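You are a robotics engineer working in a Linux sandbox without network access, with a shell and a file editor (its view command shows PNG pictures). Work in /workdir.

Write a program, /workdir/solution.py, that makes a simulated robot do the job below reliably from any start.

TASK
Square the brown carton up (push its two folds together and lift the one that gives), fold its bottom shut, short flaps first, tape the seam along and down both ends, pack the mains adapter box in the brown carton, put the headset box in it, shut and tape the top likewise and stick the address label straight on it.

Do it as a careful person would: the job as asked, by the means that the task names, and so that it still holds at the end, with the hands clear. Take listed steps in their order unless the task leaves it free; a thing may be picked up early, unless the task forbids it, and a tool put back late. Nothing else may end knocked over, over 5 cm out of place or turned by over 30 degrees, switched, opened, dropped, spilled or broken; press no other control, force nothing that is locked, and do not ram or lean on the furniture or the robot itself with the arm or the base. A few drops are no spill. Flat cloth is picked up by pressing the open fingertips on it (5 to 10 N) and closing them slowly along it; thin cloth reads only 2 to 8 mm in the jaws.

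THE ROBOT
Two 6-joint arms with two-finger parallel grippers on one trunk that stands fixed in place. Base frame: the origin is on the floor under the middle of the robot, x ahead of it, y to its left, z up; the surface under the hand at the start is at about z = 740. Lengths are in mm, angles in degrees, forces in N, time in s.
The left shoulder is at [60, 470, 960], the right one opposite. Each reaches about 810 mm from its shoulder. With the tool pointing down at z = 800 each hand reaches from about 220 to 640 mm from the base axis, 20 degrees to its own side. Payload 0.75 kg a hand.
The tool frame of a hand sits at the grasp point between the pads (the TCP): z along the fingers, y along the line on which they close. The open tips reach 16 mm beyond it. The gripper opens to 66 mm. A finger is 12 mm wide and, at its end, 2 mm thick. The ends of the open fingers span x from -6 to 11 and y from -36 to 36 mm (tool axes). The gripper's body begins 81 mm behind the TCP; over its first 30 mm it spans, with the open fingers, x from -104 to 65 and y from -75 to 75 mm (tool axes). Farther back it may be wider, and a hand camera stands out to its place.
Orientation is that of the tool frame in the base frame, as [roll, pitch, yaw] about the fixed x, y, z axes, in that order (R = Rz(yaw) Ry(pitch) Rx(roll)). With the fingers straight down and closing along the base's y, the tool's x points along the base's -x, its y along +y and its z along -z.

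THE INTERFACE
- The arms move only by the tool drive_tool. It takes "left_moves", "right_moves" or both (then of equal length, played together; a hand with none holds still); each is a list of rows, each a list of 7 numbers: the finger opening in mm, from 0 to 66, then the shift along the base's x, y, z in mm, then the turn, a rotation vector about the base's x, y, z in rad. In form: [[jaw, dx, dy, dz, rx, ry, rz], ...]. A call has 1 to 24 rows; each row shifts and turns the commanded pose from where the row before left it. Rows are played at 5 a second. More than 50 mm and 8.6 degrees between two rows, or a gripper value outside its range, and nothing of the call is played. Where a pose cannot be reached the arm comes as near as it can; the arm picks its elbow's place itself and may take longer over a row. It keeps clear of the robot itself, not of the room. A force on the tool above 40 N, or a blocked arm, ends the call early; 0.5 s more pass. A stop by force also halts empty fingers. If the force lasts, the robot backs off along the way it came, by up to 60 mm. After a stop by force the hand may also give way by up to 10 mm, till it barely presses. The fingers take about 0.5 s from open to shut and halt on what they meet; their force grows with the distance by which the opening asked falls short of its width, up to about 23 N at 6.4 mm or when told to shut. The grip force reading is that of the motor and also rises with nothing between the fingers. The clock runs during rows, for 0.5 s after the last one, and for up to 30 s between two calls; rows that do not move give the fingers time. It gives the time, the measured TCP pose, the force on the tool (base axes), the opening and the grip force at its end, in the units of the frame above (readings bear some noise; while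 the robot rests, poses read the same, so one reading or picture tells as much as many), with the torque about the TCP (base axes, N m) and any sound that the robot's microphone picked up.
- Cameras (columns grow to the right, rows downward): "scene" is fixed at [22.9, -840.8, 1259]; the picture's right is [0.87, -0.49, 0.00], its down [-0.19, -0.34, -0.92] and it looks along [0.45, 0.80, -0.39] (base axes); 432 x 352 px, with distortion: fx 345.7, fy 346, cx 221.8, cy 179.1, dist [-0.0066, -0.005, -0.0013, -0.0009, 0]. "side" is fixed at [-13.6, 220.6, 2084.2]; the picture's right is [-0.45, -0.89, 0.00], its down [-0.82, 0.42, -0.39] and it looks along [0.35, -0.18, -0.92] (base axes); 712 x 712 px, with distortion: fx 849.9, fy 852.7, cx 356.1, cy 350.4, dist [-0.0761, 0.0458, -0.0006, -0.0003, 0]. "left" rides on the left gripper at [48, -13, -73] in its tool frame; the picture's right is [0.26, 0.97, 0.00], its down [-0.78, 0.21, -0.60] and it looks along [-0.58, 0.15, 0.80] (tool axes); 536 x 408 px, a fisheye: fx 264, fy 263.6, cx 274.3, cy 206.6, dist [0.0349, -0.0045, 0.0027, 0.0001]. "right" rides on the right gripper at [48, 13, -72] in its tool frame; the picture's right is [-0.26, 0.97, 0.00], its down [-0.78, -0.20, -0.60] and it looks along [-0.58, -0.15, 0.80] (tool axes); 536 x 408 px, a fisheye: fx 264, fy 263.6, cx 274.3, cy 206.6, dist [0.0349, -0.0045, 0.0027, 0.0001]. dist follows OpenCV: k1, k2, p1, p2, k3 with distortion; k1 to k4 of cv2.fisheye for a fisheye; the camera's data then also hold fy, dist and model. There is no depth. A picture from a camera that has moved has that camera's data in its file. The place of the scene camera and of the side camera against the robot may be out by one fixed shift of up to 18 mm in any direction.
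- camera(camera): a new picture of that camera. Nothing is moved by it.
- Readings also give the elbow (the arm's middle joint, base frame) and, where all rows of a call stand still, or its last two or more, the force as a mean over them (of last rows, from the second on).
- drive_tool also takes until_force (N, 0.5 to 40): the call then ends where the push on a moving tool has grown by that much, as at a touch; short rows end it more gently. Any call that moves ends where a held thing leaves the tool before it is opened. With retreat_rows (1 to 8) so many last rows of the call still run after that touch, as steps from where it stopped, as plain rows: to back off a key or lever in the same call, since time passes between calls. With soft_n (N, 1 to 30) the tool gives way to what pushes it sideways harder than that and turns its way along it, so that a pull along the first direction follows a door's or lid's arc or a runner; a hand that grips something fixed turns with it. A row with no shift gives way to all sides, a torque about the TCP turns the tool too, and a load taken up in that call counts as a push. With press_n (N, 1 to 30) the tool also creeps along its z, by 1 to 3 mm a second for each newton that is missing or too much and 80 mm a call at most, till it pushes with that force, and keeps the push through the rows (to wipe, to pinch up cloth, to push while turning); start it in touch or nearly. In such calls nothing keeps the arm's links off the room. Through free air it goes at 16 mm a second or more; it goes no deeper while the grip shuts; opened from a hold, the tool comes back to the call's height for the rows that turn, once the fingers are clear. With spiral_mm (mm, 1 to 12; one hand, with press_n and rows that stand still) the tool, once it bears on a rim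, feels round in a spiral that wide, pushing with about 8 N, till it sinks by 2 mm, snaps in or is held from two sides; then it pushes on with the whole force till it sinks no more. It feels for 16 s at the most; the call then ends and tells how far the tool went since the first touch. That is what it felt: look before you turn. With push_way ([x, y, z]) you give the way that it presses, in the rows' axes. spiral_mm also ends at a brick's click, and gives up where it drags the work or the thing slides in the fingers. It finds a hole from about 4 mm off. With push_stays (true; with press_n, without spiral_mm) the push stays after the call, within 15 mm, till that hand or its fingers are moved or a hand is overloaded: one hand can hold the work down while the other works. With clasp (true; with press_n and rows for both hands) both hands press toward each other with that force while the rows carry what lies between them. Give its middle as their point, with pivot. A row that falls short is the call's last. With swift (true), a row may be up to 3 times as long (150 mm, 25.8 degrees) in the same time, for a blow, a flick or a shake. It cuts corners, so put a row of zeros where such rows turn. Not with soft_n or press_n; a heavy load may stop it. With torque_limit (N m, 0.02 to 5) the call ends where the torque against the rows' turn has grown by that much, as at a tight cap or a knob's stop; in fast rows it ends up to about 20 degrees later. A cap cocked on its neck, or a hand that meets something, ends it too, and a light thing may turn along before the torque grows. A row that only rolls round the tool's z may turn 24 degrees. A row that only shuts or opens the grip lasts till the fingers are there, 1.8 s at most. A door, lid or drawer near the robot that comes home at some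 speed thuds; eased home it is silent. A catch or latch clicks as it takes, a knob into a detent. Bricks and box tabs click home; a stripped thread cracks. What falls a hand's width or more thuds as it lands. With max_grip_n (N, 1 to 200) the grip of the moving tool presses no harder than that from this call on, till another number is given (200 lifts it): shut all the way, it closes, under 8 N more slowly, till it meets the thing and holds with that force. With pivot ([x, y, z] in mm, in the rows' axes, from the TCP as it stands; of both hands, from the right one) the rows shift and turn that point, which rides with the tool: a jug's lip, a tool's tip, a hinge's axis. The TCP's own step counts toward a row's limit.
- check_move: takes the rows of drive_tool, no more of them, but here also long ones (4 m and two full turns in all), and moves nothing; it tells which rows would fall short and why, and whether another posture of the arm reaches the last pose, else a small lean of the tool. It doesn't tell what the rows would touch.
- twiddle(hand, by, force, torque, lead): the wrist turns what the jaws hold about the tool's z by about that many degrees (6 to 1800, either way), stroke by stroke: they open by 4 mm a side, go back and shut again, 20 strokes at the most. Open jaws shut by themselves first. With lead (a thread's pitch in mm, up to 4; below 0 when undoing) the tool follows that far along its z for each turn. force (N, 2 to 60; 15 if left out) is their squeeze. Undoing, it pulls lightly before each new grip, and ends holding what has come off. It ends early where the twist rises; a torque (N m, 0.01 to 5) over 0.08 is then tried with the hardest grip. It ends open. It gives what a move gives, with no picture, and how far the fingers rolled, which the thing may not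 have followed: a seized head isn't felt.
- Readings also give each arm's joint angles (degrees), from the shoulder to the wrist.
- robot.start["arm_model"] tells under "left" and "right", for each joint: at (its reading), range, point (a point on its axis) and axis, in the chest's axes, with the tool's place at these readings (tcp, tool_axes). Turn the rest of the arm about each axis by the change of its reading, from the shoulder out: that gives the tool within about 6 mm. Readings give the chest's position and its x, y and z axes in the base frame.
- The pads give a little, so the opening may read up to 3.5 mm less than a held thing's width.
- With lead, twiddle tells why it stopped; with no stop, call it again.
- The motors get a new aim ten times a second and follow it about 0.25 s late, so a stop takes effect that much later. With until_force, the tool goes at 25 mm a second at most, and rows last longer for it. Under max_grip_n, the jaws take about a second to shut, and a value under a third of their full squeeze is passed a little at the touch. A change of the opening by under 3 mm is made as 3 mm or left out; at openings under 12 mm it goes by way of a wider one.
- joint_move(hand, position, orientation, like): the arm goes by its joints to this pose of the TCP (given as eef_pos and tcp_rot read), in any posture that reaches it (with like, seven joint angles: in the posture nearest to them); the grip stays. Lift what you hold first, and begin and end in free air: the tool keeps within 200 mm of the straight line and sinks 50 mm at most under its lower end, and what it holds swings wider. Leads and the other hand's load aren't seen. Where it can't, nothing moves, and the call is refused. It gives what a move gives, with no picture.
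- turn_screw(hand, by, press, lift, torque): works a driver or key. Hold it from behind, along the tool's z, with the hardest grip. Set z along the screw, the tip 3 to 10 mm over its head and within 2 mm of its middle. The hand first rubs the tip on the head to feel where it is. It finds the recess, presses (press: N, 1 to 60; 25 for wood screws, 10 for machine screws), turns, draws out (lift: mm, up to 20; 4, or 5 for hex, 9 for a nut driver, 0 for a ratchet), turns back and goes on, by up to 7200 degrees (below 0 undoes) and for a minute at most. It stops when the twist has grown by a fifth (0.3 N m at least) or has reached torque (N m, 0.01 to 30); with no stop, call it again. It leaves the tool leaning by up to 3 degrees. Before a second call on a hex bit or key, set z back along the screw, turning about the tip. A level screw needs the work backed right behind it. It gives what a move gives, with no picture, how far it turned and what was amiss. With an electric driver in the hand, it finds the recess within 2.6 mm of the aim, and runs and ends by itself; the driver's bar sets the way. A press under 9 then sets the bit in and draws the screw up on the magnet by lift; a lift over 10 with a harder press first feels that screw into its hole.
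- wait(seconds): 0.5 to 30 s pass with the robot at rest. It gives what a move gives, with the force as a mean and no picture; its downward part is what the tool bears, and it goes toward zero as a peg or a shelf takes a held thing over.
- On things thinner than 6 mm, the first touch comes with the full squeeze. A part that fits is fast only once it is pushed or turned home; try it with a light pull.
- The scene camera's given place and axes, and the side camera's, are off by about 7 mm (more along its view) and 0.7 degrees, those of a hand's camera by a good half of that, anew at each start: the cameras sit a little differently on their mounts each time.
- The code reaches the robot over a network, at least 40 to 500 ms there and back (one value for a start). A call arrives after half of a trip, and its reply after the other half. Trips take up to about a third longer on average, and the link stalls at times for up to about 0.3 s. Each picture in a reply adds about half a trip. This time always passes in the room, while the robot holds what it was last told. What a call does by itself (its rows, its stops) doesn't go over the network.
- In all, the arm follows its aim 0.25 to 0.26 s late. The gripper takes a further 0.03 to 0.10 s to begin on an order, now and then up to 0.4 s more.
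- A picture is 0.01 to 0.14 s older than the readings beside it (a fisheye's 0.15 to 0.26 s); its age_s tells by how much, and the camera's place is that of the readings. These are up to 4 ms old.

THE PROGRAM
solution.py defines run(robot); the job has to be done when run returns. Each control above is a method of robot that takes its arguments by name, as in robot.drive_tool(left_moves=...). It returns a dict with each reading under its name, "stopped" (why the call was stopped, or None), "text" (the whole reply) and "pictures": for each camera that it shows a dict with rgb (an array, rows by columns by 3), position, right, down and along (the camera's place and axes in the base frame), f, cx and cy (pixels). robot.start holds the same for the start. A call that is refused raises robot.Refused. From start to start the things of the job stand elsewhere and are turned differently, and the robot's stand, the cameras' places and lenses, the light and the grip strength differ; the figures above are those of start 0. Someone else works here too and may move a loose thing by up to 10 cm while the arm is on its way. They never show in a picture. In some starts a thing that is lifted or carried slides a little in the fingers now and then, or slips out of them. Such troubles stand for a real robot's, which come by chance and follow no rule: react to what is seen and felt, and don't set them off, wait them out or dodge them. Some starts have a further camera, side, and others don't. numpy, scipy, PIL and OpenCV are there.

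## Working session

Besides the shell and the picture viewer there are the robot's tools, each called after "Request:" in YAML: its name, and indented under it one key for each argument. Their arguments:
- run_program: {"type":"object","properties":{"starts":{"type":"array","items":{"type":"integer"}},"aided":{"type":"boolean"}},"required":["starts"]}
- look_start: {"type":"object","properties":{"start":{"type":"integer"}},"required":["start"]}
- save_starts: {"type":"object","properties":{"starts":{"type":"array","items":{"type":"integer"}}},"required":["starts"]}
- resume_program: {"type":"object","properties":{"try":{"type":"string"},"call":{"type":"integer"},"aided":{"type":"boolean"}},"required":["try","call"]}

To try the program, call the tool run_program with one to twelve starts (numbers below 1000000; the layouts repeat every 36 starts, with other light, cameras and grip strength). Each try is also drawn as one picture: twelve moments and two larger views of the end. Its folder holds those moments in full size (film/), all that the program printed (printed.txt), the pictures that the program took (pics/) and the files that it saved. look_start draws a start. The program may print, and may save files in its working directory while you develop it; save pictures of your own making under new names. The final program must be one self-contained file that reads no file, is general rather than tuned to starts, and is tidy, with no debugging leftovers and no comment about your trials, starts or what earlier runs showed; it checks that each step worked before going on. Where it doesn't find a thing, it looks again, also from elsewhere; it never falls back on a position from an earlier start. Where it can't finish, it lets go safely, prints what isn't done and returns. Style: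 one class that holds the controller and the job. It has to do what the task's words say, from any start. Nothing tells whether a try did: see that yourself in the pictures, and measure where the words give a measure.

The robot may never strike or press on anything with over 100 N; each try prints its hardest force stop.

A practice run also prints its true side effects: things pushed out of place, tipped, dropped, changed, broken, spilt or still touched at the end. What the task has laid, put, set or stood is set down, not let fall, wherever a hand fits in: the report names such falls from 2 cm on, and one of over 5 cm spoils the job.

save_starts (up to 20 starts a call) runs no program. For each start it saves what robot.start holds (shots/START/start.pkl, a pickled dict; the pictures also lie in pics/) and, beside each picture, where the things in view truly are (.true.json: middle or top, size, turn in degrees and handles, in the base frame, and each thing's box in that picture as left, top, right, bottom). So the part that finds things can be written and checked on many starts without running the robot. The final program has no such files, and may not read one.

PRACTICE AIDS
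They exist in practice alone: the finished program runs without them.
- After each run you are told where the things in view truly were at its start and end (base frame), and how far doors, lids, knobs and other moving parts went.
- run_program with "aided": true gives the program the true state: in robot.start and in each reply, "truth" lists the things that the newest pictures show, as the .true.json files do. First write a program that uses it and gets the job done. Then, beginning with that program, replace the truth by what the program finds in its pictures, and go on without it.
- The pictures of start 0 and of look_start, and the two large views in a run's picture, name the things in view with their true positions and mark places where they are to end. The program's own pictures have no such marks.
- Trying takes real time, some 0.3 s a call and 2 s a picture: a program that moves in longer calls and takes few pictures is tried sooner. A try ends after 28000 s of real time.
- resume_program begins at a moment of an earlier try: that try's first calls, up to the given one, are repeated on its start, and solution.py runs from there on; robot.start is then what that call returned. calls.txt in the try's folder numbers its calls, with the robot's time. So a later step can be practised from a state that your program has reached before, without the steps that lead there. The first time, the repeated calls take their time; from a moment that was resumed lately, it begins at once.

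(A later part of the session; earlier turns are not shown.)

Request:
run_program:
  starts: [288,289,290,292,293,294,296,298,299,246,247,248]

```text
start 288: the program ran to its end; ended at 830 s after 428 calls; force stops 0; side effects: none; picture: runs/105_start288/film.png
truly, at the start (base frame, mm): brown carton middle [471.0, -62.0, 742.0], turned -88.0 degrees; mains adapter box middle [308.0, 115.0, 758.0], turned 91.0 degrees; brown carton inside top [427.0, -64.0, 818.0], turned -88.0 degrees; headset box middle [404.0, 240.0, 756.0], turned 153.0 degrees; address label middle [583.0, 140.0, 815.0], turned -76.0 degrees; brown carton front bottom flap middle [383.0, -65.0, 742.0], turned to 0.0 degrees (shut 90.0, open 0.0); brown carton back bottom flap middle [389.0, -215.0, 751.0], turned to 0.0 degrees (shut 90.0, open 0.0); brown carton left bottom flap middle [385.0, -30.0, 748.0], turned to 0.0 degrees (shut 90.0, open 0.0); brown carton back wall middle [478.0, -211.0, 751.0], turned to 178.0 degrees (shut 90.0, open 0.0); brown carton left wall middle [470.0, -27.0, 748.0], turned to 2.0 degrees (shut 90.0, open 0.0); brown carton right bottom flap middle [394.0, -250.0, 744.0], turned to -0.0 degrees (shut 90.0, open 0.0); brown carton front top flap middle [560.0, -58.0, 742.0], turned to 0.0 degrees (shut 90.0, open 0.0); brown carton left top flap middle [555.0, -23.0, 748.0], turned to 0.0 degrees (shut 90.0, open 0.0); brown carton back top flap middle [566.0, -208.0, 751.0], turned to 0.0 degrees (shut 90.0, open 0.0); label feeder middle [608.0, 146.0, 777.0], turned -76.0 degrees
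truly, at the end (base frame, mm): brown carton middle [421.0, -44.0, 792.0], turned -43.0 degrees; mains adapter box middle [399.0, -129.0, 765.0], turned 135.0 degrees; brown carton inside top [368.0, -100.0, 748.0], turned -43.0 degrees; headset box middle [319.0, -55.0, 763.0], turned -44.0 degrees; address label middle [352.0, -122.0, 845.0], turned -133.0 degrees; brown carton back top flap middle [338.0, -124.0, 843.0], turned to 90.2 degrees (shut 90.0, open 0.0); brown carton right top flap middle [421.0, -148.0, 839.0], turned to 89.9 degrees (shut 90.0, open 0.0); brown carton back wall middle [312.0, -152.0, 792.0], turned to 88.1 degrees (shut 90.0, open 0.0); brown carton front top flap middle [395.0, -72.0, 843.0], turned to 90.2 degrees (shut 90.0, open 0.0); brown carton right wall middle [447.0, -175.0, 792.0], turned to 91.9 degrees (shut 90.0, open 0.0); brown carton left top flap middle [312.0, -48.0, 839.0], turned to 89.9 degrees (shut 90.0, open 0.0); brown carton back bottom flap middle [338.0, -124.0, 742.0], turned to 90.0 degrees (shut 90.0, open 0.0); brown carton left wall middle [285.0, -21.0, 792.0], turned to 91.9 degrees (shut 90.0, open 0.0); brown carton front bottom flap middle [395.0, -72.0, 742.0], turned to 90.0 degrees (shut 90.0, open 0.0); brown carton left bottom flap middle [312.0, -48.0, 745.0], turned to 89.7 degrees (shut 90.0, open 0.0); blue tape gun middle [514.0, -508.0, 769.0], turned 6.0 degrees
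truly, parts that move: brown carton front bottom flap turns from 90 (shut) to 0 (open) degrees: 0 at the start, -9.6 to 90.3 on the way, 90 at the end; brown carton back bottom flap turns from 90 (shut) to 0 (open) degrees: 0 at the start, 0 to 90.3 on the way, 90 at the end; brown carton left bottom flap turns from 90 (shut) to 0 (open) degrees: 0 at the start, -0.2 to 99.8 on the way, 89.7 at the end; brown carton back wall turns from 90 (shut) to 0 (open) degrees: 178 at the start, 54.1 to 178 on the way, 88.1 at the end; brown carton left wall turns from 90 (shut) to 0 (open) degrees: 2 at the start, 2 to 125.9 on the way, 91.9 at the end; brown carton right bottom flap turns from 90 (shut) to 0 (open) degrees: -0 at the start, -0.1 to 104.7 on the way, 89.7 at the end; brown carton front top flap turns from 90 (shut) to 0 (open) degrees: 0 at the start, -10.1 to 90.4 on the way, 90.2 at the end; brown carton left top flap turns from 90 (shut) to 0 (open) degrees: 0 at the start, 0 to 102.2 on the way, 89.9 at the end
Could not pack the headset box: the headset box is not between the fingers.
The job is done.

start 289: the program ran to its end; ended at 883 s after 417 calls; force stops 0; side effects: none; picture: runs/105_start289/film.png
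truly, at the start (base frame, mm): brown carton middle [390.0, -88.0, 742.0], turned -81.0 degrees; mains adapter box middle [279.0, 239.0, 758.0], turned 77.0 degrees; brown carton inside top [346.0, -95.0, 818.0], turned -81.0 degrees; headset box middle [273.0, 106.0, 756.0], turned 67.0 degrees; address label middle [481.0, 205.0, 815.0], turned -90.0 degrees; brown carton back wall middle [413.0, -236.0, 751.0], turned to 178.0 degrees (shut 90.0, open 0.0); brown carton back bottom flap middle [325.0, -250.0, 751.0], turned to 0.0 degrees (shut 90.0, open 0.0); brown carton left wall middle [384.0, -53.0, 748.0], turned to 2.0 degrees (shut 90.0, open 0.0); brown carton front bottom flap middle [302.0, -102.0, 742.0], turned to 0.0 degrees (shut 90.0, open 0.0); brown carton back top flap middle [501.0, -222.0, 751.0], turned to 0.0 degrees (shut 90.0, open 0.0); brown carton left bottom flap middle [300.0, -66.0, 748.0], turned to 0.0 degrees (shut 90.0, open 0.0); brown carton front top flap middle [477.0, -74.0, 742.0], turned to 0.0 degrees (shut 90.0, open 0.0); brown carton left top flap middle [468.0, -40.0, 748.0], turned to 0.0 degrees (shut 90.0, open 0.0); label feeder middle [507.0, 205.0, 777.0], turned -90.0 degrees; blue tape gun middle [400.0, -461.0, 769.0], turned 10.0 degrees; leaflet middle [755.0, -125.0, 873.0], turned -90.0 degrees
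truly, at the end (base frame, mm): brown carton middle [441.0, -39.0, 792.0], turned -43.0 degrees; mains adapter box middle [421.0, -123.0, 765.0], turned 136.0 degrees; brown carton inside top [389.0, -96.0, 748.0], turned -43.0 degrees; headset box middle [343.0, -53.0, 763.0], turned 139.0 degrees; address label middle [365.0, -117.0, 845.0], turned -134.0 degrees; brown carton back top flap middle [359.0, -121.0, 843.0], turned to 90.2 degrees (shut 90.0, open 0.0); brown carton right top flap middle [442.0, -143.0, 839.0], turned to 89.9 degrees (shut 90.0, open 0.0); brown carton back wall middle [333.0, -149.0, 792.0], turned to 88.1 degrees (shut 90.0, open 0.0); brown carton front top flap middle [415.0, -68.0, 843.0], turned to 90.2 degrees (shut 90.0, open 0.0); brown carton left top flap middle [332.0, -45.0, 839.0], turned to 89.9 degrees (shut 90.0, open 0.0); brown carton right wall middle [469.0, -170.0, 792.0], turned to 91.9 degrees (shut 90.0, open 0.0); blue tape gun middle [397.0, -461.0, 769.0], turned 9.0 degrees; label feeder middle [507.0, 205.0, 777.0], turned -90.0 degrees; brown carton back bottom flap middle [359.0, -121.0, 742.0], turned to 90.0 degrees (shut 90.0, open 0.0); brown carton left wall middle [304.0, -18.0, 792.0], turned to 91.9 degrees (shut 90.0, open 0.0); brown carton left bottom flap middle [332.0, -45.0, 745.0], turned to 89.7 degrees (shut 90.0, open 0.0)
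truly, parts that move: brown carton back wall turns from 90 (shut) to 0 (open) degrees: 178 at the start, 45 to 178 on the way, 88.1 at the end; brown carton back bottom flap turns from 90 (shut) to 0 (open) degrees: 0 at the start, 0 to 90.3 on the way, 90 at the end; brown carton left wall turns from 90 (shut) to 0 (open) degrees: 2 at the start, 2 to 135 on the way, 91.9 at the end; brown carton front bottom flap turns from 90 (shut) to 0 (open) degrees: 0 at the start, -12.6 to 90.3 on the way, 90 at the end; brown carton back top flap turns from 90 (shut) to 0 (open) degrees: 0 at the start, -22.2 to 90.3 on the way, 90.2 at the end; brown carton left bottom flap turns from 90 (shut) to 0 (open) degrees: 0 at the start, -0.1 to 103.7 on the way, 89.7 at the end; brown carton front top flap turns from 90 (shut) to 0 (open) degrees: 0 at the start, -10.7 to 90.3 on the way, 90.2 at the end; brown carton left top flap turns from 90 (shut) to 0 (open) degrees: 0 at the start, 0 to 108.9 on the way, 89.9 at the end
The job is done.

start 290: the program ran to its end; ended at 881 s after 432 calls; force stops 0; side effects: none; picture: runs/105_start290/film.png
truly, at the start (base frame, mm): brown carton middle [318.0, -258.0, 742.0], turned -81.0 degrees; mains adapter box middle [375.0, 17.0, 758.0], turned -13.0 degrees; brown carton inside top [274.0, -265.0, 818.0], turned -81.0 degrees; headset box middle [279.0, 167.0, 756.0], turned 136.0 degrees; address label middle [496.0, 68.0, 815.0], turned -108.0 degrees; brown carton back top flap middle [430.0, -392.0, 751.0], turned to 0.0 degrees (shut 90.0, open 0.0); brown carton back wall middle [342.0, -406.0, 751.0], turned to 178.0 degrees (shut 90.0, open 0.0); brown carton back bottom flap middle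 [255.0, -421.0, 751.0], turned to 0.0 degrees (shut 90.0, open 0.0); brown carton front top flap middle [406.0, -244.0, 742.0], turned to 0.0 degrees (shut 90.0, open 0.0); brown carton left top flap middle [396.0, -210.0, 748.0], turned to 0.0 degrees (shut 90.0, open 0.0); brown carton left wall middle [312.0, -224.0, 748.0], turned to 2.0 degrees (shut 90.0, open 0.0); blue tape gun middle [404.0, -627.0, 769.0], turned -10.0 degrees; brown carton front bottom flap middle [230.0, -273.0, 742.0], turned to 0.0 degrees (shut 90.0, open 0.0); brown carton left bottom flap middle [229.0, -237.0, 748.0], turned to 0.0 degrees (shut 90.0, open 0.0); leaflet middle [701.0, -319.0, 873.0], turned -85.0 degrees; label feeder middle [521.0, 60.0, 777.0], turned -108.0 degrees
truly, at the end (base frame, mm): brown carton middle [412.0, -45.0, 792.0], turned -41.0 degrees; mains adapter box middle [394.0, -132.0, 765.0], turned -41.0 degrees; brown carton inside top [362.0, -103.0, 748.0], turned -41.0 degrees; headset box middle [315.0, -62.0, 763.0], turned 141.0 degrees; address label middle [335.0, -120.0, 845.0], turned -131.0 degrees; brown carton back top flap middle [332.0, -128.0, 843.0], turned to 90.2 degrees (shut 90.0, open 0.0); brown carton right top flap middle [416.0, -148.0, 839.0], turned to 89.9 degrees (shut 90.0, open 0.0); brown carton back wall middle [307.0, -157.0, 792.0], turned to 87.9 degrees (shut 90.0, open 0.0); brown carton front top flap middle [387.0, -74.0, 843.0], turned to 90.2 degrees (shut 90.0, open 0.0); brown carton right wall middle [444.0, -174.0, 792.0], turned to 92.1 degrees (shut 90.0, open 0.0); brown carton left top flap middle [303.0, -54.0, 839.0], turned to 89.9 degrees (shut 90.0, open 0.0); brown carton back bottom flap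 middle [332.0, -128.0, 742.0], turned to 90.0 degrees (shut 90.0, open 0.0); brown carton left wall middle [275.0, -28.0, 792.0], turned to 92.1 degrees (shut 90.0, open 0.0); brown carton front bottom flap middle [387.0, -74.0, 742.0], turned to 90.0 degrees (shut 90.0, open 0.0); brown carton left bottom flap middle [303.0, -54.0, 745.0], turned to 89.7 degrees (shut 90.0, open 0.0); label feeder middle [521.0, 60.0, 777.0], turned -108.0 degrees
truly, parts that move: brown carton back top flap turns from 90 (shut) to 0 (open) degrees: 0 at the start, -17.3 to 90.3 on the way, 90.2 at the end; brown carton back wall turns from 90 (shut) to 0 (open) degrees: 178 at the start, 47.6 to 178 on the way, 87.9 at the end; brown carton back bottom flap turns from 90 (shut) to 0 (open) degrees: 0 at the start, -0.2 to 90.3 on the way, 90 at the end; brown carton front top flap turns from 90 (shut) to 0 (open) degrees: 0 at the start, -10.8 to 90.3 on the way, 90.2 at the end; brown carton left top flap turns from 90 (shut) to 0 (open) degrees: 0 at the start, 0 to 110.2 on the way, 89.9 at the end; brown carton left wall turns from 90 (shut) to 0 (open) degrees: 2 at the start, 2 to 132.4 on the way, 92.1 at the end; brown carton front bottom flap turns from 90 (shut) to 0 (open) degrees: 0 at the start, -4.6 to 90.3 on the way, 90 at the end; brown carton left bottom flap turns from 90 (shut) to 0 (open) degrees: 0 at the start, 0 to 104.9 on the way, 89.7 at the end
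The job is done.

start 292: the program ran to its end; ended at 848 s after 410 calls; force stops 0; side effects: none; picture: runs/105_start292/film.png
truly, at the start (base frame, mm): brown carton middle [366.0, -37.0, 742.0], turned -67.0 degrees; mains adapter box middle [305.0, 196.0, 758.0], turned 89.0 degrees; brown carton inside top [325.0, -55.0, 818.0], turned -67.0 degrees; headset box middle [404.0, 156.0, 756.0], turned -2.0 degrees; address label middle [592.0, 200.0, 815.0], turned -55.0 degrees; brown carton left top flap middle [430.0, 28.0, 748.0], turned to 0.0 degrees (shut 90.0, open 0.0); brown carton front bottom flap middle [284.0, -72.0, 742.0], turned to 0.0 degrees (shut 90.0, open 0.0); brown carton left wall middle [352.0, -5.0, 748.0], turned to 2.0 degrees (shut 90.0, open 0.0); brown carton left bottom flap middle [274.0, -38.0, 748.0], turned to 0.0 degrees (shut 90.0, open 0.0); label feeder middle [613.0, 215.0, 777.0], turned -55.0 degrees; brown carton back wall middle [424.0, -176.0, 751.0], turned to 178.0 degrees (shut 90.0, open 0.0); brown carton back bottom flap middle [342.0, -210.0, 751.0], turned to 0.0 degrees (shut 90.0, open 0.0); brown carton front top flap middle [448.0, -3.0, 742.0], turned to 0.0 degrees (shut 90.0, open 0.0); brown carton right wall middle [437.0, -208.0, 744.0], turned to 2.0 degrees (shut 90.0, open 0.0); brown carton right bottom flap middle [359.0, -241.0, 744.0], turned to -0.0 degrees (shut 90.0, open 0.0); brown carton back top flap middle [506.0, -141.0, 751.0], turned to 0.0 degrees (shut 90.0, open 0.0)
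truly, at the end (base frame, mm): brown carton middle [431.0, -34.0, 792.0], turned -41.0 degrees; mains adapter box middle [416.0, -122.0, 765.0], turned -43.0 degrees; brown carton inside top [380.0, -91.0, 748.0], turned -41.0 degrees; headset box middle [335.0, -49.0, 763.0], turned -41.0 degrees; address label middle [363.0, -116.0, 845.0], turned -131.0 degrees; brown carton back top flap middle [351.0, -118.0, 843.0], turned to 90.2 degrees (shut 90.0, open 0.0); brown carton right top flap middle [435.0, -137.0, 839.0], turned to 89.9 degrees (shut 90.0, open 0.0); brown carton back wall middle [326.0, -146.0, 792.0], turned to 88.3 degrees (shut 90.0, open 0.0); brown carton front top flap middle [406.0, -62.0, 843.0], turned to 90.2 degrees (shut 90.0, open 0.0); brown carton left top flap middle [322.0, -42.0, 839.0], turned to 89.9 degrees (shut 90.0, open 0.0); brown carton right wall middle [463.0, -163.0, 792.0], turned to 91.7 degrees (shut 90.0, open 0.0); blue tape gun middle [473.0, -370.0, 769.0], turned 0.0 degrees; brown carton back bottom flap middle [351.0, -118.0, 742.0], turned to 90.0 degrees (shut 90.0, open 0.0); brown carton left wall middle [294.0, -17.0, 792.0], turned to 91.7 degrees (shut 90.0, open 0.0); brown carton left bottom flap middle [322.0, -42.0, 745.0], turned to 89.7 degrees (shut 90.0, open 0.0); brown carton front bottom flap middle [406.0, -62.0, 742.0], turned to 90.0 degrees (shut 90.0, open 0.0)
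truly, parts that move: brown carton left top flap turns from 90 (shut) to 0 (open) degrees: 0 at the start, 0 to 109.1 on the way, 89.9 at the end; brown carton front bottom flap turns from 90 (shut) to 0 (open) degrees: 0 at the start, -13.1 to 90.3 on the way, 90 at the end; brown carton left wall turns from 90 (shut) to 0 (open) degrees: 2 at the start, 2 to 135 on the way, 91.7 at the end; brown carton left bottom flap turns from 90 (shut) to 0 (open) degrees: 0 at the start, -0.4 to 104.3 on the way, 89.7 at the end; brown carton back wall turns from 90 (shut) to 0 (open) degrees: 178 at the start, 45 to 178 on the way, 88.3 at the end; brown carton back bottom flap turns from 90 (shut) to 0 (open) degrees: 0 at the start, -2.2 to 90.3 on the way, 90 at the end; brown carton front top flap turns from 90 (shut) to 0 (open) degrees: 0 at the start, -10.4 to 90.3 on the way, 90.2 at the end; brown carton right wall turns from 90 (shut) to 0 (open) degrees: 2 at the start, 2 to 135 on the way, 91.7 at the end
The job is done.

start 293: the program ran to its end; ended at 950 s after 409 calls; force stops 0; side effects: none; picture: runs/105_start293/film.png
truly, at the start (base frame, mm): brown carton middle [431.0, 9.0, 742.0], turned -100.0 degrees; mains adapter box middle [254.0, 137.0, 758.0], turned 49.0 degrees; brown carton inside top [387.0, 17.0, 818.0], turned -100.0 degrees; headset box middle [270.0, 258.0, 756.0], turned 178.0 degrees; address label middle [538.0, 208.0, 815.0], turned -76.0 degrees; brown carton back bottom flap middle [318.0, -123.0, 751.0], turned to 0.0 degrees (shut 90.0, open 0.0); brown carton front bottom flap middle [343.0, 24.0, 742.0], turned to 0.0 degrees (shut 90.0, open 0.0); brown carton back wall middle [406.0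, -138.0, 751.0], turned to 178.0 degrees (shut 90.0, open 0.0); brown carton left bottom flap middle [353.0, 58.0, 748.0], turned to 0.0 degrees (shut 90.0, open 0.0); brown carton left wall middle [437.0, 44.0, 748.0], turned to 2.0 degrees (shut 90.0, open 0.0); label feeder middle [563.0, 214.0, 777.0], turned -76.0 degrees; brown carton back top flap middle [493.0, -153.0, 751.0], turned to 0.0 degrees (shut 90.0, open 0.0); brown carton front top flap middle [519.0, -6.0, 742.0], turned to 0.0 degrees (shut 90.0, open 0.0); brown carton left top flap middle [521.0, 30.0, 748.0], turned to 0.0 degrees (shut 90.0, open 0.0); leaflet middle [735.0, -126.0, 873.0], turned -89.0 degrees
truly, at the end (base frame, mm): brown carton middle [420.0, -32.0, 792.0], turned -41.0 degrees; mains adapter box middle [398.0, -119.0, 765.0], turned 138.0 degrees; brown carton inside top [369.0, -90.0, 748.0], turned -41.0 degrees; address label middle [344.0, -111.0, 845.0], turned -132.0 degrees; brown carton back top flap middle [340.0, -116.0, 843.0], turned to 90.2 degrees (shut 90.0, open 0.0); brown carton right top flap middle [424.0, -136.0, 839.0], turned to 89.9 degrees (shut 90.0, open 0.0); brown carton back wall middle [315.0, -145.0, 792.0], turned to 88.3 degrees (shut 90.0, open 0.0); brown carton front top flap middle [395.0, -61.0, 843.0], turned to 90.2 degrees (shut 90.0, open 0.0); brown carton right wall middle [452.0, -162.0, 792.0], turned to 91.7 degrees (shut 90.0, open 0.0); brown carton left top flap middle [311.0, -41.0, 839.0], turned to 89.9 degrees (shut 90.0, open 0.0); blue tape gun middle [399.0, -443.0, 769.0], turned 32.0 degrees; brown carton back bottom flap middle [340.0, -116.0, 742.0], turned to 90.0 degrees (shut 90.0, open 0.0); brown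 carton left wall middle [283.0, -15.0, 792.0], turned to 91.7 degrees (shut 90.0, open 0.0); label feeder middle [563.0, 214.0, 777.0], turned -76.0 degrees; brown carton front bottom flap middle [395.0, -61.0, 742.0], turned to 90.0 degrees (shut 90.0, open 0.0); brown carton left bottom flap middle [311.0, -41.0, 745.0], turned to 89.7 degrees (shut 90.0, open 0.0)
truly, parts that move: brown carton back bottom flap turns from 90 (shut) to 0 (open) degrees: 0 at the start, -0.3 to 90.3 on the way, 90 at the end; brown carton front bottom flap turns from 90 (shut) to 0 (open) degrees: 0 at the start, -11 to 90.3 on the way, 90 at the end; brown carton back wall turns from 90 (shut) to 0 (open) degrees: 178 at the start, 45 to 178 on the way, 88.3 at the end; brown carton left bottom flap turns from 90 (shut) to 0 (open) degrees: 0 at the start, -0.8 to 102.5 on the way, 89.7 at the end; brown carton left wall turns from 90 (shut) to 0 (open) degrees: 2 at the start, 2 to 135 on the way, 91.7 at the end; brown carton back top flap turns from 90 (shut) to 0 (open) degrees: 0 at the start, -18.4 to 90.3 on the way, 90.2 at the end; brown carton front top flap turns from 90 (shut) to 0 (open) degrees: 0 at the start, -10.1 to 90.3 on the way, 90.2 at the end; brown carton left top flap turns from 90 (shut) to 0 (open) degrees: 0 at the start, -0.2 to 103.1 on the way, 89.9 at the end
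The job is done.

start 294: the program ran to its end; ended at 944 s after 441 calls; force stops 0; side effects: none; picture: runs/105_start294/film.png
truly, at the start (base frame, mm): brown carton middle [446.0, -60.0, 742.0], turned -84.0 degrees; mains adapter box middle [310.0, 222.0, 758.0], turned -129.0 degrees; brown carton inside top [401.0, -65.0, 818.0], turned -84.0 degrees; headset box middle [339.0, 109.0, 756.0], turned 15.0 degrees; address label middle [471.0, 153.0, 815.0], turned -108.0 degrees; brown carton front bottom flap middle [357.0, -69.0, 742.0], turned to 0.0 degrees (shut 90.0, open 0.0); brown carton left bottom flap middle [358.0, -34.0, 748.0], turned to 0.0 degrees (shut 90.0, open 0.0); brown carton back bottom flap middle [372.0, -218.0, 751.0], turned to 0.0 degrees (shut 90.0, open 0.0); brown carton left wall middle [442.0, -26.0, 748.0], turned to 2.0 degrees (shut 90.0, open 0.0); brown carton back wall middle [460.0, -210.0, 751.0], turned to 178.0 degrees (shut 90.0, open 0.0); brown carton left top flap middle [527.0, -17.0, 748.0], turned to 0.0 degrees (shut 90.0, open 0.0); brown carton front top flap middle [534.0, -52.0, 742.0], turned to 0.0 degrees (shut 90.0, open 0.0); brown carton back top flap middle [549.0, -201.0, 751.0], turned to 0.0 degrees (shut 90.0, open 0.0); label feeder middle [495.0, 145.0, 777.0], turned -108.0 degrees; blue tape gun middle [372.0, -422.0, 769.0], turned 10.0 degrees
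truly, at the end (base frame, mm): brown carton middle [427.0, -45.0, 792.0], turned -44.0 degrees; mains adapter box middle [404.0, -130.0, 765.0], turned -47.0 degrees; brown carton inside top [374.0, -100.0, 748.0], turned -44.0 degrees; headset box middle [328.0, -56.0, 763.0], turned -41.0 degrees; address label middle [353.0, -121.0, 845.0], turned -135.0 degrees; brown carton back top flap middle [344.0, -125.0, 843.0], turned to 90.2 degrees (shut 90.0, open 0.0); brown carton right top flap middle [426.0, -149.0, 839.0], turned to 89.9 degrees (shut 90.0, open 0.0); brown carton back wall middle [317.0, -152.0, 792.0], turned to 88.4 degrees (shut 90.0, open 0.0); blue tape gun middle [372.0, -424.0, 769.0], turned 9.0 degrees; brown carton right wall middle [452.0, -177.0, 792.0], turned to 91.6 degrees (shut 90.0, open 0.0); brown carton front top flap middle [400.0, -72.0, 843.0], turned to 90.2 degrees (shut 90.0, open 0.0); brown carton left top flap middle [318.0, -48.0, 839.0], turned to 89.9 degrees (shut 90.0, open 0.0); brown carton back bottom flap middle [344.0, -125.0, 742.0], turned to 90.0 degrees (shut 90.0, open 0.0); label feeder middle [495.0, 145.0, 777.0], turned -108.0 degrees; brown carton left wall middle [291.0, -21.0, 792.0], turned to 91.6 degrees (shut 90.0, open 0.0); brown carton left bottom flap middle [318.0, -48.0, 745.0], turned to 89.7 degrees (shut 90.0, open 0.0)
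truly, parts that move: brown carton front bottom flap turns from 90 (shut) to 0 (open) degrees: 0 at the start, -14.3 to 90.3 on the way, 90 at the end; brown carton left bottom flap turns from 90 (shut) to 0 (open) degrees: 0 at the start, -1.1 to 104 on the way, 89.7 at the end; brown carton back bottom flap turns from 90 (shut) to 0 (open) degrees: 0 at the start, -0.7 to 90.3 on the way, 90 at the end; brown carton left wall turns from 90 (shut) to 0 (open) degrees: 2 at the start, 2 to 135 on the way, 91.6 at the end; brown carton back wall turns from 90 (shut) to 0 (open) degrees: 178 at the start, 45 to 178 on the way, 88.4 at the end; brown carton left top flap turns from 90 (shut) to 0 (open) degrees: 0 at the start, 0 to 103.6 on the way, 89.9 at the end; brown carton front top flap turns from 90 (shut) to 0 (open) degrees: 0 at the start, -10.1 to 90.3 on the way, 90.2 at the end; brown carton back top flap turns from 90 (shut) to 0 (open) degrees: 0 at the start, -23 to 90.3 on the way, 90.2 at the end
The job is done.

start 296: the program ran to its end; ended at 906 s after 432 calls; force stops 0; side effects: none; picture: runs/105_start296/film.png
truly, at the start (base frame, mm): brown carton middle [305.0, -71.0, 742.0], turned -88.0 degrees; mains adapter box middle [255.0, 135.0, 758.0], turned 106.0 degrees; brown carton inside top [261.0, -72.0, 818.0], turned -88.0 degrees; headset box middle [452.0, 126.0, 756.0], turned 28.0 degrees; address label middle [389.0, 295.0, 815.0], turned -79.0 degrees; brown carton left wall middle [304.0, -36.0, 748.0], turned to 2.0 degrees (shut 90.0, open 0.0); brown carton left bottom flap middle [219.0, -38.0, 748.0], turned to 0.0 degrees (shut 90.0, open 0.0); brown carton front bottom flap middle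 [216.0, -73.0, 742.0], turned to 0.0 degrees (shut 90.0, open 0.0); label feeder middle [414.0, 300.0, 777.0], turned -79.0 degrees; brown carton back wall middle [309.0, -221.0, 751.0], turned to 178.0 degrees (shut 90.0, open 0.0); brown carton back bottom flap middle [220.0, -223.0, 751.0], turned to 0.0 degrees (shut 90.0, open 0.0); brown carton left top flap middle [389.0, -34.0, 748.0], turned to 0.0 degrees (shut 90.0, open 0.0); brown carton front top flap middle [394.0, -69.0, 742.0], turned to 0.0 degrees (shut 90.0, open 0.0); brown carton right wall middle [310.0, -256.0, 744.0], turned to 2.0 degrees (shut 90.0, open 0.0); brown carton right bottom flap middle [225.0, -258.0, 744.0], turned to -0.0 degrees (shut 90.0, open 0.0); brown carton back top flap middle [398.0, -218.0, 751.0], turned to 0.0 degrees (shut 90.0, open 0.0)
truly, at the end (base frame, mm): brown carton middle [424.0, -40.0, 792.0], turned -44.0 degrees; mains adapter box middle [396.0, -112.0, 765.0], turned 139.0 degrees; brown carton inside top [371.0, -96.0, 748.0], turned -44.0 degrees; headset box middle [357.0, -23.0, 780.0], turned -46.0 degrees; address label middle [349.0, -116.0, 845.0], turned -133.0 degrees; brown carton back top flap middle [341.0, -121.0, 843.0], turned to 90.2 degrees (shut 90.0, open 0.0); brown carton right top flap middle [424.0, -144.0, 839.0], turned to 89.9 degrees (shut 90.0, open 0.0); label feeder middle [414.0, 300.0, 777.0], turned -79.0 degrees; brown carton back wall middle [315.0, -148.0, 792.0], turned to 88.2 degrees (shut 90.0, open 0.0); brown carton right wall middle [451.0, -172.0, 792.0], turned to 91.8 degrees (shut 90.0, open 0.0); brown carton front top flap middle [398.0, -68.0, 843.0], turned to 90.2 degrees (shut 90.0, open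 0.0); brown carton left top flap middle [315.0, -45.0, 839.0], turned to 89.9 degrees (shut 90.0, open 0.0); brown carton back bottom flap middle [341.0, -121.0, 742.0], turned to 90.0 degrees (shut 90.0, open 0.0); brown carton right bottom flap middle [424.0, -144.0, 745.0], turned to 89.7 degrees (shut 90.0, open 0.0); brown carton left wall middle [289.0, -17.0, 792.0], turned to 91.8 degrees (shut 90.0, open 0.0); brown carton front bottom flap middle [398.0, -68.0, 742.0], turned to 90.0 degrees (shut 90.0, open 0.0)
truly, parts that move: brown carton left wall turns from 90 (shut) to 0 (open) degrees: 2 at the start, 2 to 124.9 on the way, 91.8 at the end; brown carton left bottom flap turns from 90 (shut) to 0 (open) degrees: 0 at the start, 0 to 100.6 on the way, 89.7 at the end; brown carton front bottom flap turns from 90 (shut) to 0 (open) degrees: 0 at the start, -14.6 to 90.3 on the way, 90 at the end; brown carton back wall turns from 90 (shut) to 0 (open) degrees: 178 at the start, 55.1 to 178 on the way, 88.2 at the end; brown carton back bottom flap turns from 90 (shut) to 0 (open) degrees: 0 at the start, -0.1 to 90.3 on the way, 90 at the end; brown carton left top flap turns from 90 (shut) to 0 (open) degrees: 0 at the start, -9.4 to 107.7 on the way, 89.9 at the end; brown carton front top flap turns from 90 (shut) to 0 (open) degrees: 0 at the start, -10.9 to 90.3 on the way, 90.2 at the end; brown carton right wall turns from 90 (shut) to 0 (open) degrees: 2 at the start, 2 to 124.9 on the way, 91.8 at the end
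Could not shut and tape the top: a move was cut short (stopped in row 10 (right hand): the held thing left the tool; the commanded pose is now the measured one).
The job is done.

start 298: the program ran to its end; ended at 890 s after 416 calls; force stops 0; side effects: none; picture: runs/105_start298/film.png
truly, at the start (base frame, mm): brown carton middle [371.0, -170.0, 742.0], turned -86.0 degrees; mains adapter box middle [349.0, 14.0, 758.0], turned -141.0 degrees; brown carton inside top [327.0, -173.0, 818.0], turned -86.0 degrees; headset box middle [493.0, 169.0, 756.0], turned -84.0 degrees; address label middle [523.0, 10.0, 815.0], turned -64.0 degrees; brown carton back wall middle [381.0, -319.0, 751.0], turned to 178.0 degrees (shut 90.0, open 0.0); brown carton left wall middle [369.0, -135.0, 748.0], turned to 2.0 degrees (shut 90.0, open 0.0); brown carton back bottom flap middle [293.0, -325.0, 751.0], turned to 0.0 degrees (shut 90.0, open 0.0); brown carton front bottom flap middle [283.0, -176.0, 742.0], turned to 0.0 degrees (shut 90.0, open 0.0); brown carton left bottom flap middle [284.0, -140.0, 748.0], turned to 0.0 degrees (shut 90.0, open 0.0); brown carton right wall middle [384.0, -354.0, 744.0], turned to 2.0 degrees (shut 90.0, open 0.0); brown carton back top flap middle [470.0, -313.0, 751.0], turned to 0.0 degrees (shut 90.0, open 0.0); brown carton right bottom flap middle [299.0, -360.0, 744.0], turned to -0.0 degrees (shut 90.0, open 0.0); brown carton front top flap middle [460.0, -164.0, 742.0], turned to 0.0 degrees (shut 90.0, open 0.0); brown carton left top flap middle [454.0, -129.0, 748.0], turned to 0.0 degrees (shut 90.0, open 0.0); brown carton right top flap middle [468.0, -349.0, 744.0], turned to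 -0.0 degrees (shut 90.0, open 0.0)
truly, at the end (base frame, mm): brown carton middle [527.0, -166.0, 792.0], turned -59.0 degrees; mains adapter box middle [485.0, -242.0, 765.0], turned 121.0 degrees; headset box middle [427.0, -151.0, 763.0], turned 123.0 degrees; address label middle [430.0, -207.0, 845.0], turned -150.0 degrees; brown carton back top flap middle [426.0, -221.0, 843.0], turned to 90.2 degrees (shut 90.0, open 0.0); brown carton back wall middle [393.0, -241.0, 792.0], turned to 88.4 degrees (shut 90.0, open 0.0); brown carton left top flap middle [421.0, -140.0, 839.0], turned to 89.9 degrees (shut 90.0, open 0.0); brown carton right top flap middle [499.0, -266.0, 839.0], turned to 89.9 degrees (shut 90.0, open 0.0); brown carton front top flap middle [494.0, -185.0, 843.0], turned to 90.2 degrees (shut 90.0, open 0.0); brown carton right wall middle [517.0, -299.0, 792.0], turned to 91.6 degrees (shut 90.0, open 0.0); brown carton left wall middle [403.0, -107.0, 792.0], turned to 91.6 degrees (shut 90.0, open 0.0); brown carton back bottom flap middle [426.0, -221.0, 742.0], turned to 90.0 degrees (shut 90.0, open 0.0); brown carton left bottom flap middle [421.0, -140.0, 745.0], turned to 89.7 degrees (shut 90.0, open 0.0); brown carton front bottom flap middle [494.0, -185.0, 742.0], turned to 90.0 degrees (shut 90.0, open 0.0); blue tape gun middle [508.0, -522.0, 769.0], turned 17.0 degrees
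truly, parts that move: brown carton back wall turns from 90 (shut) to 0 (open) degrees: 178 at the start, 45 to 178 on the way, 88.4 at the end; brown carton left wall turns from 90 (shut) to 0 (open) degrees: 2 at the start, 2 to 135 on the way, 91.6 at the end; brown carton back bottom flap turns from 90 (shut) to 0 (open) degrees: 0 at the start, -0.2 to 90.3 on the way, 90 at the end; brown carton front bottom flap turns from 90 (shut) to 0 (open) degrees: 0 at the start, -12.8 to 90.3 on the way, 90 at the end; brown carton left bottom flap turns from 90 (shut) to 0 (open) degrees: 0 at the start, -0.3 to 103.3 on the way, 89.7 at the end; brown carton right wall turns from 90 (shut) to 0 (open) degrees: 2 at the start, 2 to 135 on the way, 91.6 at the end; brown carton back top flap turns from 90 (shut) to 0 (open) degrees: 0 at the start, -20.8 to 90.3 on the way, 90.2 at the end; brown carton right bottom flap turns from 90 (shut) to 0 (open) degrees: -0 at the start, -0 to 103.9 on the way, 89.7 at the end
The job is done.

start 299: the program ran to its end; ended at 941 s after 428 calls; force stops 0; side effects: none; picture: runs/105_start299/film.png
truly, at the start (base frame, mm): brown carton middle [458.0, -62.0, 742.0], turned -104.0 degrees; mains adapter box middle [365.0, 193.0, 758.0], turned -94.0 degrees; brown carton inside top [415.0, -51.0, 818.0], turned -104.0 degrees; headset box middle [477.0, 166.0, 756.0], turned 45.0 degrees; address label middle [617.0, 112.0, 815.0], turned -123.0 degrees; brown carton back bottom flap middle [335.0, -185.0, 751.0], turned to 0.0 degrees (shut 90.0, open 0.0); brown carton left bottom flap middle [385.0, -7.0, 748.0], turned to 0.0 degrees (shut 90.0, open 0.0); brown carton front bottom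 flap middle [372.0, -40.0, 742.0], turned to 0.0 degrees (shut 90.0, open 0.0); brown carton back wall middle [421.0, -207.0, 751.0], turned to 178.0 degrees (shut 90.0, open 0.0); brown carton left wall middle [467.0, -28.0, 748.0], turned to 2.0 degrees (shut 90.0, open 0.0); brown carton back top flap middle [507.0, -229.0, 751.0], turned to 0.0 degrees (shut 90.0, open 0.0); brown carton left top flap middle [549.0, -49.0, 748.0], turned to 0.0 degrees (shut 90.0, open 0.0); brown carton front top flap middle [544.0, -84.0, 742.0], turned to 0.0 degrees (shut 90.0, open 0.0); label feeder middle [639.0, 97.0, 777.0], turned -123.0 degrees
truly, at the end (base frame, mm): brown carton middle [455.0, -39.0, 792.0], turned -43.0 degrees; mains adapter box middle [435.0, -131.0, 765.0], turned -46.0 degrees; brown carton inside top [403.0, -95.0, 748.0], turned -43.0 degrees; headset box middle [359.0, -49.0, 773.0], turned 138.0 degrees; address label middle [378.0, -109.0, 845.0], turned -134.0 degrees; brown carton back top flap middle [374.0, -121.0, 843.0], turned to 90.2 degrees (shut 90.0, open 0.0); brown carton back wall middle [348.0, -149.0, 792.0], turned to 88.9 degrees (shut 90.0, open 0.0); brown carton right top flap middle [456.0, -144.0, 839.0], turned to 89.9 degrees (shut 90.0, open 0.0); brown carton left top flap middle [347.0, -44.0, 839.0], turned to 89.9 degrees (shut 90.0, open 0.0); brown carton front top flap middle [429.0, -67.0, 843.0], turned to 90.2 degrees (shut 90.0, open 0.0); brown carton right wall middle [483.0, -171.0, 792.0], turned to 91.1 degrees (shut 90.0, open 0.0); brown carton back bottom flap middle [374.0, -121.0, 742.0], turned to 90.0 degrees (shut 90.0, open 0.0); brown carton left wall middle [320.0, -17.0, 792.0],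 turned to 91.1 degrees (shut 90.0, open 0.0); brown carton left bottom flap middle [347.0, -44.0, 745.0], turned to 89.7 degrees (shut 90.0, open 0.0); brown carton front bottom flap middle [429.0, -67.0, 742.0], turned to 90.0 degrees (shut 90.0, open 0.0)
truly, parts that move: brown carton back bottom flap turns from 90 (shut) to 0 (open) degrees: 0 at the start, 0 to 90.3 on the way, 90 at the end; brown carton left bottom flap turns from 90 (shut) to 0 (open) degrees: 0 at the start, -0.2 to 101.9 on the way, 89.7 at the end; brown carton front bottom flap turns from 90 (shut) to 0 (open) degrees: 0 at the start, -10 to 90.3 on the way, 90 at the end; brown carton back wall turns from 90 (shut) to 0 (open) degrees: 178 at the start, 51.3 to 178 on the way, 88.9 at the end; brown carton left wall turns from 90 (shut) to 0 (open) degrees: 2 at the start, 2 to 128.7 on the way, 91.1 at the end; brown carton back top flap turns from 90 (shut) to 0 (open) degrees: 0 at the start, -16.9 to 90.3 on the way, 90.2 at the end; brown carton left top flap turns from 90 (shut) to 0 (open) degrees: 0 at the start, -0.1 to 104 on the way, 89.9 at the end; brown carton front top flap turns from 90 (shut) to 0 (open) degrees: 0 at the start, -10.4 to 90.3 on the way, 90.2 at the end
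Could not pack the headset box: the headset box is not between the fingers.
The job is done.

start 246: the program ran to its end; ended at 931 s after 438 calls; force stops 0; side effects: none; picture: runs/105_start246/film.png
truly, at the start (base frame, mm): brown carton middle [366.0, -50.0, 742.0], turned -90.0 degrees; mains adapter box middle [263.0, 121.0, 758.0], turned -93.0 degrees; brown carton inside top [321.0, -50.0, 818.0], turned -90.0 degrees; headset box middle [363.0, 271.0, 756.0], turned 125.0 degrees; address label middle [481.0, 205.0, 815.0], turned -90.0 degrees; label feeder middle [507.0, 205.0, 777.0], turned -90.0 degrees; brown carton left bottom flap middle [281.0, -15.0, 748.0], turned to 0.0 degrees (shut 90.0, open 0.0); brown carton front bottom flap middle [277.0, -50.0, 742.0], turned to 0.0 degrees (shut 90.0, open 0.0); brown carton left wall middle [366.0, -15.0, 748.0], turned to 2.0 degrees (shut 90.0, open 0.0); brown carton back bottom flap middle [277.0, -200.0, 751.0], turned to 0.0 degrees (shut 90.0, open 0.0); brown carton left top flap middle [451.0, -15.0, 748.0], turned to 0.0 degrees (shut 90.0, open 0.0); brown carton back wall middle [366.0, -200.0, 751.0], turned to 178.0 degrees (shut 90.0, open 0.0); brown carton front top flap middle [455.0, -50.0, 742.0], turned to 0.0 degrees (shut 90.0, open 0.0); brown carton back top flap middle [455.0, -200.0, 751.0], turned to 0.0 degrees (shut 90.0, open 0.0)
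truly, at the end (base frame, mm): brown carton middle [429.0, -40.0, 792.0], turned -44.0 degrees; mains adapter box middle [407.0, -125.0, 765.0], turned -46.0 degrees; brown carton inside top [376.0, -95.0, 748.0], turned -44.0 degrees; headset box middle [327.0, -49.0, 763.0], turned -43.0 degrees; address label middle [356.0, -114.0, 845.0], turned -134.0 degrees; brown carton back top flap middle [346.0, -120.0, 843.0], turned to 90.2 degrees (shut 90.0, open 0.0); brown carton right top flap middle [429.0, -143.0, 839.0], turned to 89.9 degrees (shut 90.0, open 0.0); brown carton back wall middle [319.0, -147.0, 792.0], turned to 88.1 degrees (shut 90.0, open 0.0); brown carton front top flap middle [403.0, -67.0, 843.0], turned to 90.2 degrees (shut 90.0, open 0.0); brown carton right wall middle [455.0, -171.0, 792.0], turned to 91.9 degrees (shut 90.0, open 0.0); brown carton left top flap middle [320.0, -43.0, 839.0], turned to 89.9 degrees (shut 90.0, open 0.0); blue tape gun middle [399.0, -465.0, 769.0], turned 9.0 degrees; label feeder middle [507.0, 205.0, 777.0], turned -90.0 degrees; brown carton back bottom flap middle [346.0, -120.0, 742.0], turned to 90.0 degrees (shut 90.0, open 0.0); brown carton left wall middle [294.0, -16.0, 792.0], turned to 91.9 degrees (shut 90.0, open 0.0); brown carton front bottom flap middle [403.0, -67.0, 742.0], turned to 90.0 degrees (shut 90.0, open 0.0)
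truly, parts that move: brown carton left bottom flap turns from 90 (shut) to 0 (open) degrees: 0 at the start, -0.8 to 103 on the way, 89.7 at the end; brown carton front bottom flap turns from 90 (shut) to 0 (open) degrees: 0 at the start, -12.7 to 90.3 on the way, 90 at the end; brown carton left wall turns from 90 (shut) to 0 (open) degrees: 2 at the start, 2 to 135 on the way, 91.9 at the end; brown carton back bottom flap turns from 90 (shut) to 0 (open) degrees: 0 at the start, 0 to 90.3 on the way, 90 at the end; brown carton left top flap turns from 90 (shut) to 0 (open) degrees: 0 at the start, -0.1 to 103.3 on the way, 89.9 at the end; brown carton back wall turns from 90 (shut) to 0 (open) degrees: 178 at the start, 45 to 178 on the way, 88.1 at the end; brown carton front top flap turns from 90 (shut) to 0 (open) degrees: 0 at the start, -10.5 to 90.3 on the way, 90.2 at the end; brown carton back top flap turns from 90 (shut) to 0 (open) degrees: 0 at the start, -22.2 to 90.3 on the way, 90.2 at the end
The job is done.

start 247: the program ran to its end; ended at 973 s after 431 calls; force stops 0; side effects: none; picture: runs/105_start247/film.png
truly, at the start (base frame, mm): brown carton middle [470.0, -58.0, 742.0], turned -83.0 degrees; mains adapter box middle [414.0, 166.0, 758.0], turned 102.0 degrees; brown carton inside top [426.0, -63.0, 818.0], turned -83.0 degrees; headset box middle [563.0, 151.0, 756.0], turned 61.0 degrees; address label middle [690.0, 247.0, 815.0], turned -77.0 degrees; brown carton back bottom flap middle [400.0, -217.0, 751.0], turned to 0.0 degrees (shut 90.0, open 0.0); brown carton front bottom flap middle [382.0, -68.0, 742.0], turned to 0.0 degrees (shut 90.0, open 0.0); brown carton left bottom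 flap middle [382.0, -33.0, 748.0], turned to 0.0 degrees (shut 90.0, open 0.0); brown carton back wall middle [488.0, -207.0, 751.0], turned to 178.0 degrees (shut 90.0, open 0.0); brown carton left wall middle [466.0, -23.0, 748.0], turned to 2.0 degrees (shut 90.0, open 0.0); brown carton back top flap middle [576.0, -196.0, 751.0], turned to 0.0 degrees (shut 90.0, open 0.0); brown carton front top flap middle [559.0, -47.0, 742.0], turned to 0.0 degrees (shut 90.0, open 0.0); brown carton left top flap middle [551.0, -13.0, 748.0], turned to 0.0 degrees (shut 90.0, open 0.0); blue tape gun middle [539.0, -453.0, 769.0], turned 31.0 degrees; label feeder middle [716.0, 253.0, 777.0], turned -77.0 degrees
truly, at the end (base frame, mm): brown carton middle [512.0, -46.0, 792.0], turned -42.0 degrees; mains adapter box middle [495.0, -124.0, 765.0], turned -43.0 degrees; brown carton inside top [461.0, -103.0, 748.0], turned -42.0 degrees; headset box middle [419.0, -61.0, 763.0], turned 137.0 degrees; address label middle [443.0, -127.0, 845.0], turned -132.0 degrees; brown carton back top flap middle [432.0, -129.0, 843.0], turned to 90.2 degrees (shut 90.0, open 0.0); brown carton back wall middle [407.0, -158.0, 792.0], turned to 88.5 degrees (shut 90.0, open 0.0); brown carton right top flap middle [515.0, -150.0, 839.0], turned to 89.9 degrees (shut 90.0, open 0.0); brown carton left top flap middle [403.0, -54.0, 839.0], turned to 89.9 degrees (shut 90.0, open 0.0); brown carton front top flap middle [486.0, -74.0, 843.0], turned to 90.2 degrees (shut 90.0, open 0.0); brown carton right wall middle [543.0, -176.0, 792.0], turned to 91.5 degrees (shut 90.0, open 0.0); brown carton back bottom flap middle [432.0, -129.0, 742.0], turned to 90.0 degrees (shut 90.0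, open 0.0); brown carton left wall middle [376.0, -28.0, 792.0], turned to 91.5 degrees (shut 90.0, open 0.0); brown carton left bottom flap middle [403.0, -54.0, 745.0], turned to 89.7 degrees (shut 90.0, open 0.0); blue tape gun middle [543.0, -457.0, 769.0], turned 31.0 degrees; brown carton front bottom flap middle [486.0, -74.0, 742.0], turned to 90.0 degrees (shut 90.0, open 0.0)
truly, parts that move: brown carton back bottom flap turns from 90 (shut) to 0 (open) degrees: 0 at the start, 0 to 90.3 on the way, 90 at the end; brown carton front bottom flap turns from 90 (shut) to 0 (open) degrees: 0 at the start, -6.8 to 90.3 on the way, 90 at the end; brown carton left bottom flap turns from 90 (shut) to 0 (open) degrees: 0 at the start, -5.7 to 103.5 on the way, 89.7 at the end; brown carton back wall turns from 90 (shut) to 0 (open) degrees: 178 at the start, 54 to 178 on the way, 88.5 at the end; brown carton left wall turns from 90 (shut) to 0 (open) degrees: 2 at the start, 2 to 126 on the way, 91.5 at the end; brown carton back top flap turns from 90 (shut) to 0 (open) degrees: 0 at the start, -14.5 to 90.3 on the way, 90.2 at the end; brown carton front top flap turns from 90 (shut) to 0 (open) degrees: 0 at the start, -9.5 to 90.3 on the way, 90.2 at the end; brown carton left top flap turns from 90 (shut) to 0 (open) degrees: 0 at the start, 0 to 101.4 on the way, 89.9 at the end
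The job is done.

start 248: the program ran to its end; ended at 883 s after 449 calls; force stops 0; side effects: none; picture: runs/105_start248/film.png
truly, at the start (base frame, mm): mains adapter box middle [359.0, 309.0, 758.0], turned 146.0 degrees; brown carton inside top [444.0, -2.0, 818.0], turned -136.0 degrees; headset box middle [400.0, 183.0, 756.0], turned 143.0 degrees; address label middle [521.0, 241.0, 815.0], turned -74.0 degrees; label feeder middle [546.0, 248.0, 777.0], turned -74.0 degrees; brown carton back bottom flap middle [306.0, -74.0, 751.0], turned to 0.0 degrees (shut 90.0, open 0.0); brown carton right bottom flap middle [284.0, -102.0, 744.0], turned to -0.0 degrees (shut 90.0, open 0.0); brown carton back wall middle [368.0, -138.0, 751.0], turned to 178.0 degrees (shut 90.0, open 0.0); brown carton right wall middle [343.0, -163.0, 744.0], turned to 2.0 degrees (shut 90.0, open 0.0); brown carton left bottom flap middle [441.0, 52.0, 748.0], turned to 0.0 degrees (shut 90.0, open 0.0); brown carton front bottom flap middle [413.0, 30.0, 742.0], turned to 0.0 degrees (shut 90.0, open 0.0); brown carton back top flap middle [430.0, -202.0, 751.0], turned to 0.0 degrees (shut 90.0, open 0.0); brown carton right top flap middle [402.0, -223.0, 744.0], turned to -0.0 degrees (shut 90.0, open 0.0); brown carton left wall middle [501.0, -9.0, 748.0], turned to 2.0 degrees (shut 90.0, open 0.0); brown carton front top flap middle [537.0, -97.0, 742.0], turned to 0.0 degrees (shut 90.0, open 0.0); brown carton left top flap middle [560.0, -70.0, 748.0], turned to 0.0 degrees (shut 90.0, open 0.0)
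truly, at the end (base frame, mm): brown carton middle [438.0, -12.0, 792.0], turned -39.0 degrees; mains adapter box middle [424.0, -97.0, 765.0], turned 141.0 degrees; headset box middle [339.0, -28.0, 763.0], turned 143.0 degrees; address label middle [371.0, -93.0, 845.0], turned -129.0 degrees; brown carton back top flap middle [363.0, -100.0, 843.0], turned to 90.2 degrees (shut 90.0, open 0.0); brown carton back wall middle [339.0, -130.0, 792.0], turned to 88.4 degrees (shut 90.0, open 0.0); brown carton right top flap middle [447.0, -116.0, 839.0], turned to 89.9 degrees (shut 90.0, open 0.0); brown carton left top flap middle [330.0, -26.0, 839.0], turned to 89.9 degrees (shut 90.0, open 0.0); brown carton front top flap middle [414.0, -42.0, 843.0], turned to 90.2 degrees (shut 90.0, open 0.0); brown carton right wall middle [476.0, -141.0, 792.0], turned to 91.6 degrees (shut 90.0, open 0.0); label feeder middle [546.0, 248.0, 777.0], turned -73.0 degrees; brown carton back bottom flap middle [363.0, -100.0, 742.0], turned to 90.0 degrees (shut 90.0, open 0.0); blue tape gun middle [517.0, -376.0, 769.0], turned 4.0 degrees; brown carton left wall middle [301.0, -1.0, 792.0], turned to 91.6 degrees (shut 90.0, open 0.0); brown carton left bottom flap middle [330.0, -26.0, 745.0], turned to 89.7 degrees (shut 90.0, open 0.0); brown carton front bottom flap middle [414.0, -42.0, 742.0], turned to 90.0 degrees (shut 90.0, open 0.0)
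truly, parts that move: brown carton back bottom flap turns from 90 (shut) to 0 (open) degrees: 0 at the start, 0 to 90.3 on the way, 90 at the end; brown carton right bottom flap turns from 90 (shut) to 0 (open) degrees: -0 at the start, -0 to 104.1 on the way, 89.7 at the end; brown carton back wall turns from 90 (shut) to 0 (open) degrees: 178 at the start, 51.3 to 178 on the way, 88.4 at the end; brown carton right wall turns from 90 (shut) to 0 (open) degrees: 2 at the start, 2 to 128.7 on the way, 91.6 at the end; brown carton left bottom flap turns from 90 (shut) to 0 (open) degrees: 0 at the start, -0.1 to 102 on the way, 89.7 at the end; brown carton front bottom flap turns from 90 (shut) to 0 (open) degrees: 0 at the start, -11.5 to 90.3 on the way, 90 at the end; brown carton back top flap turns from 90 (shut) to 0 (open) degrees: 0 at the start, -20.3 to 90.3 on the way, 90.2 at the end; brown carton right top flap turns from 90 (shut) to 0 (open) degrees: -0 at the start, -0 to 104 on the way, 89.9 at the end
Could not make room: the headset box is not between the fingers.
Could not pack the headset box: a move was cut short (stopped in row 5 (left hand): the held thing left the tool; the commanded pose is now the measured one).
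The job is done.
```

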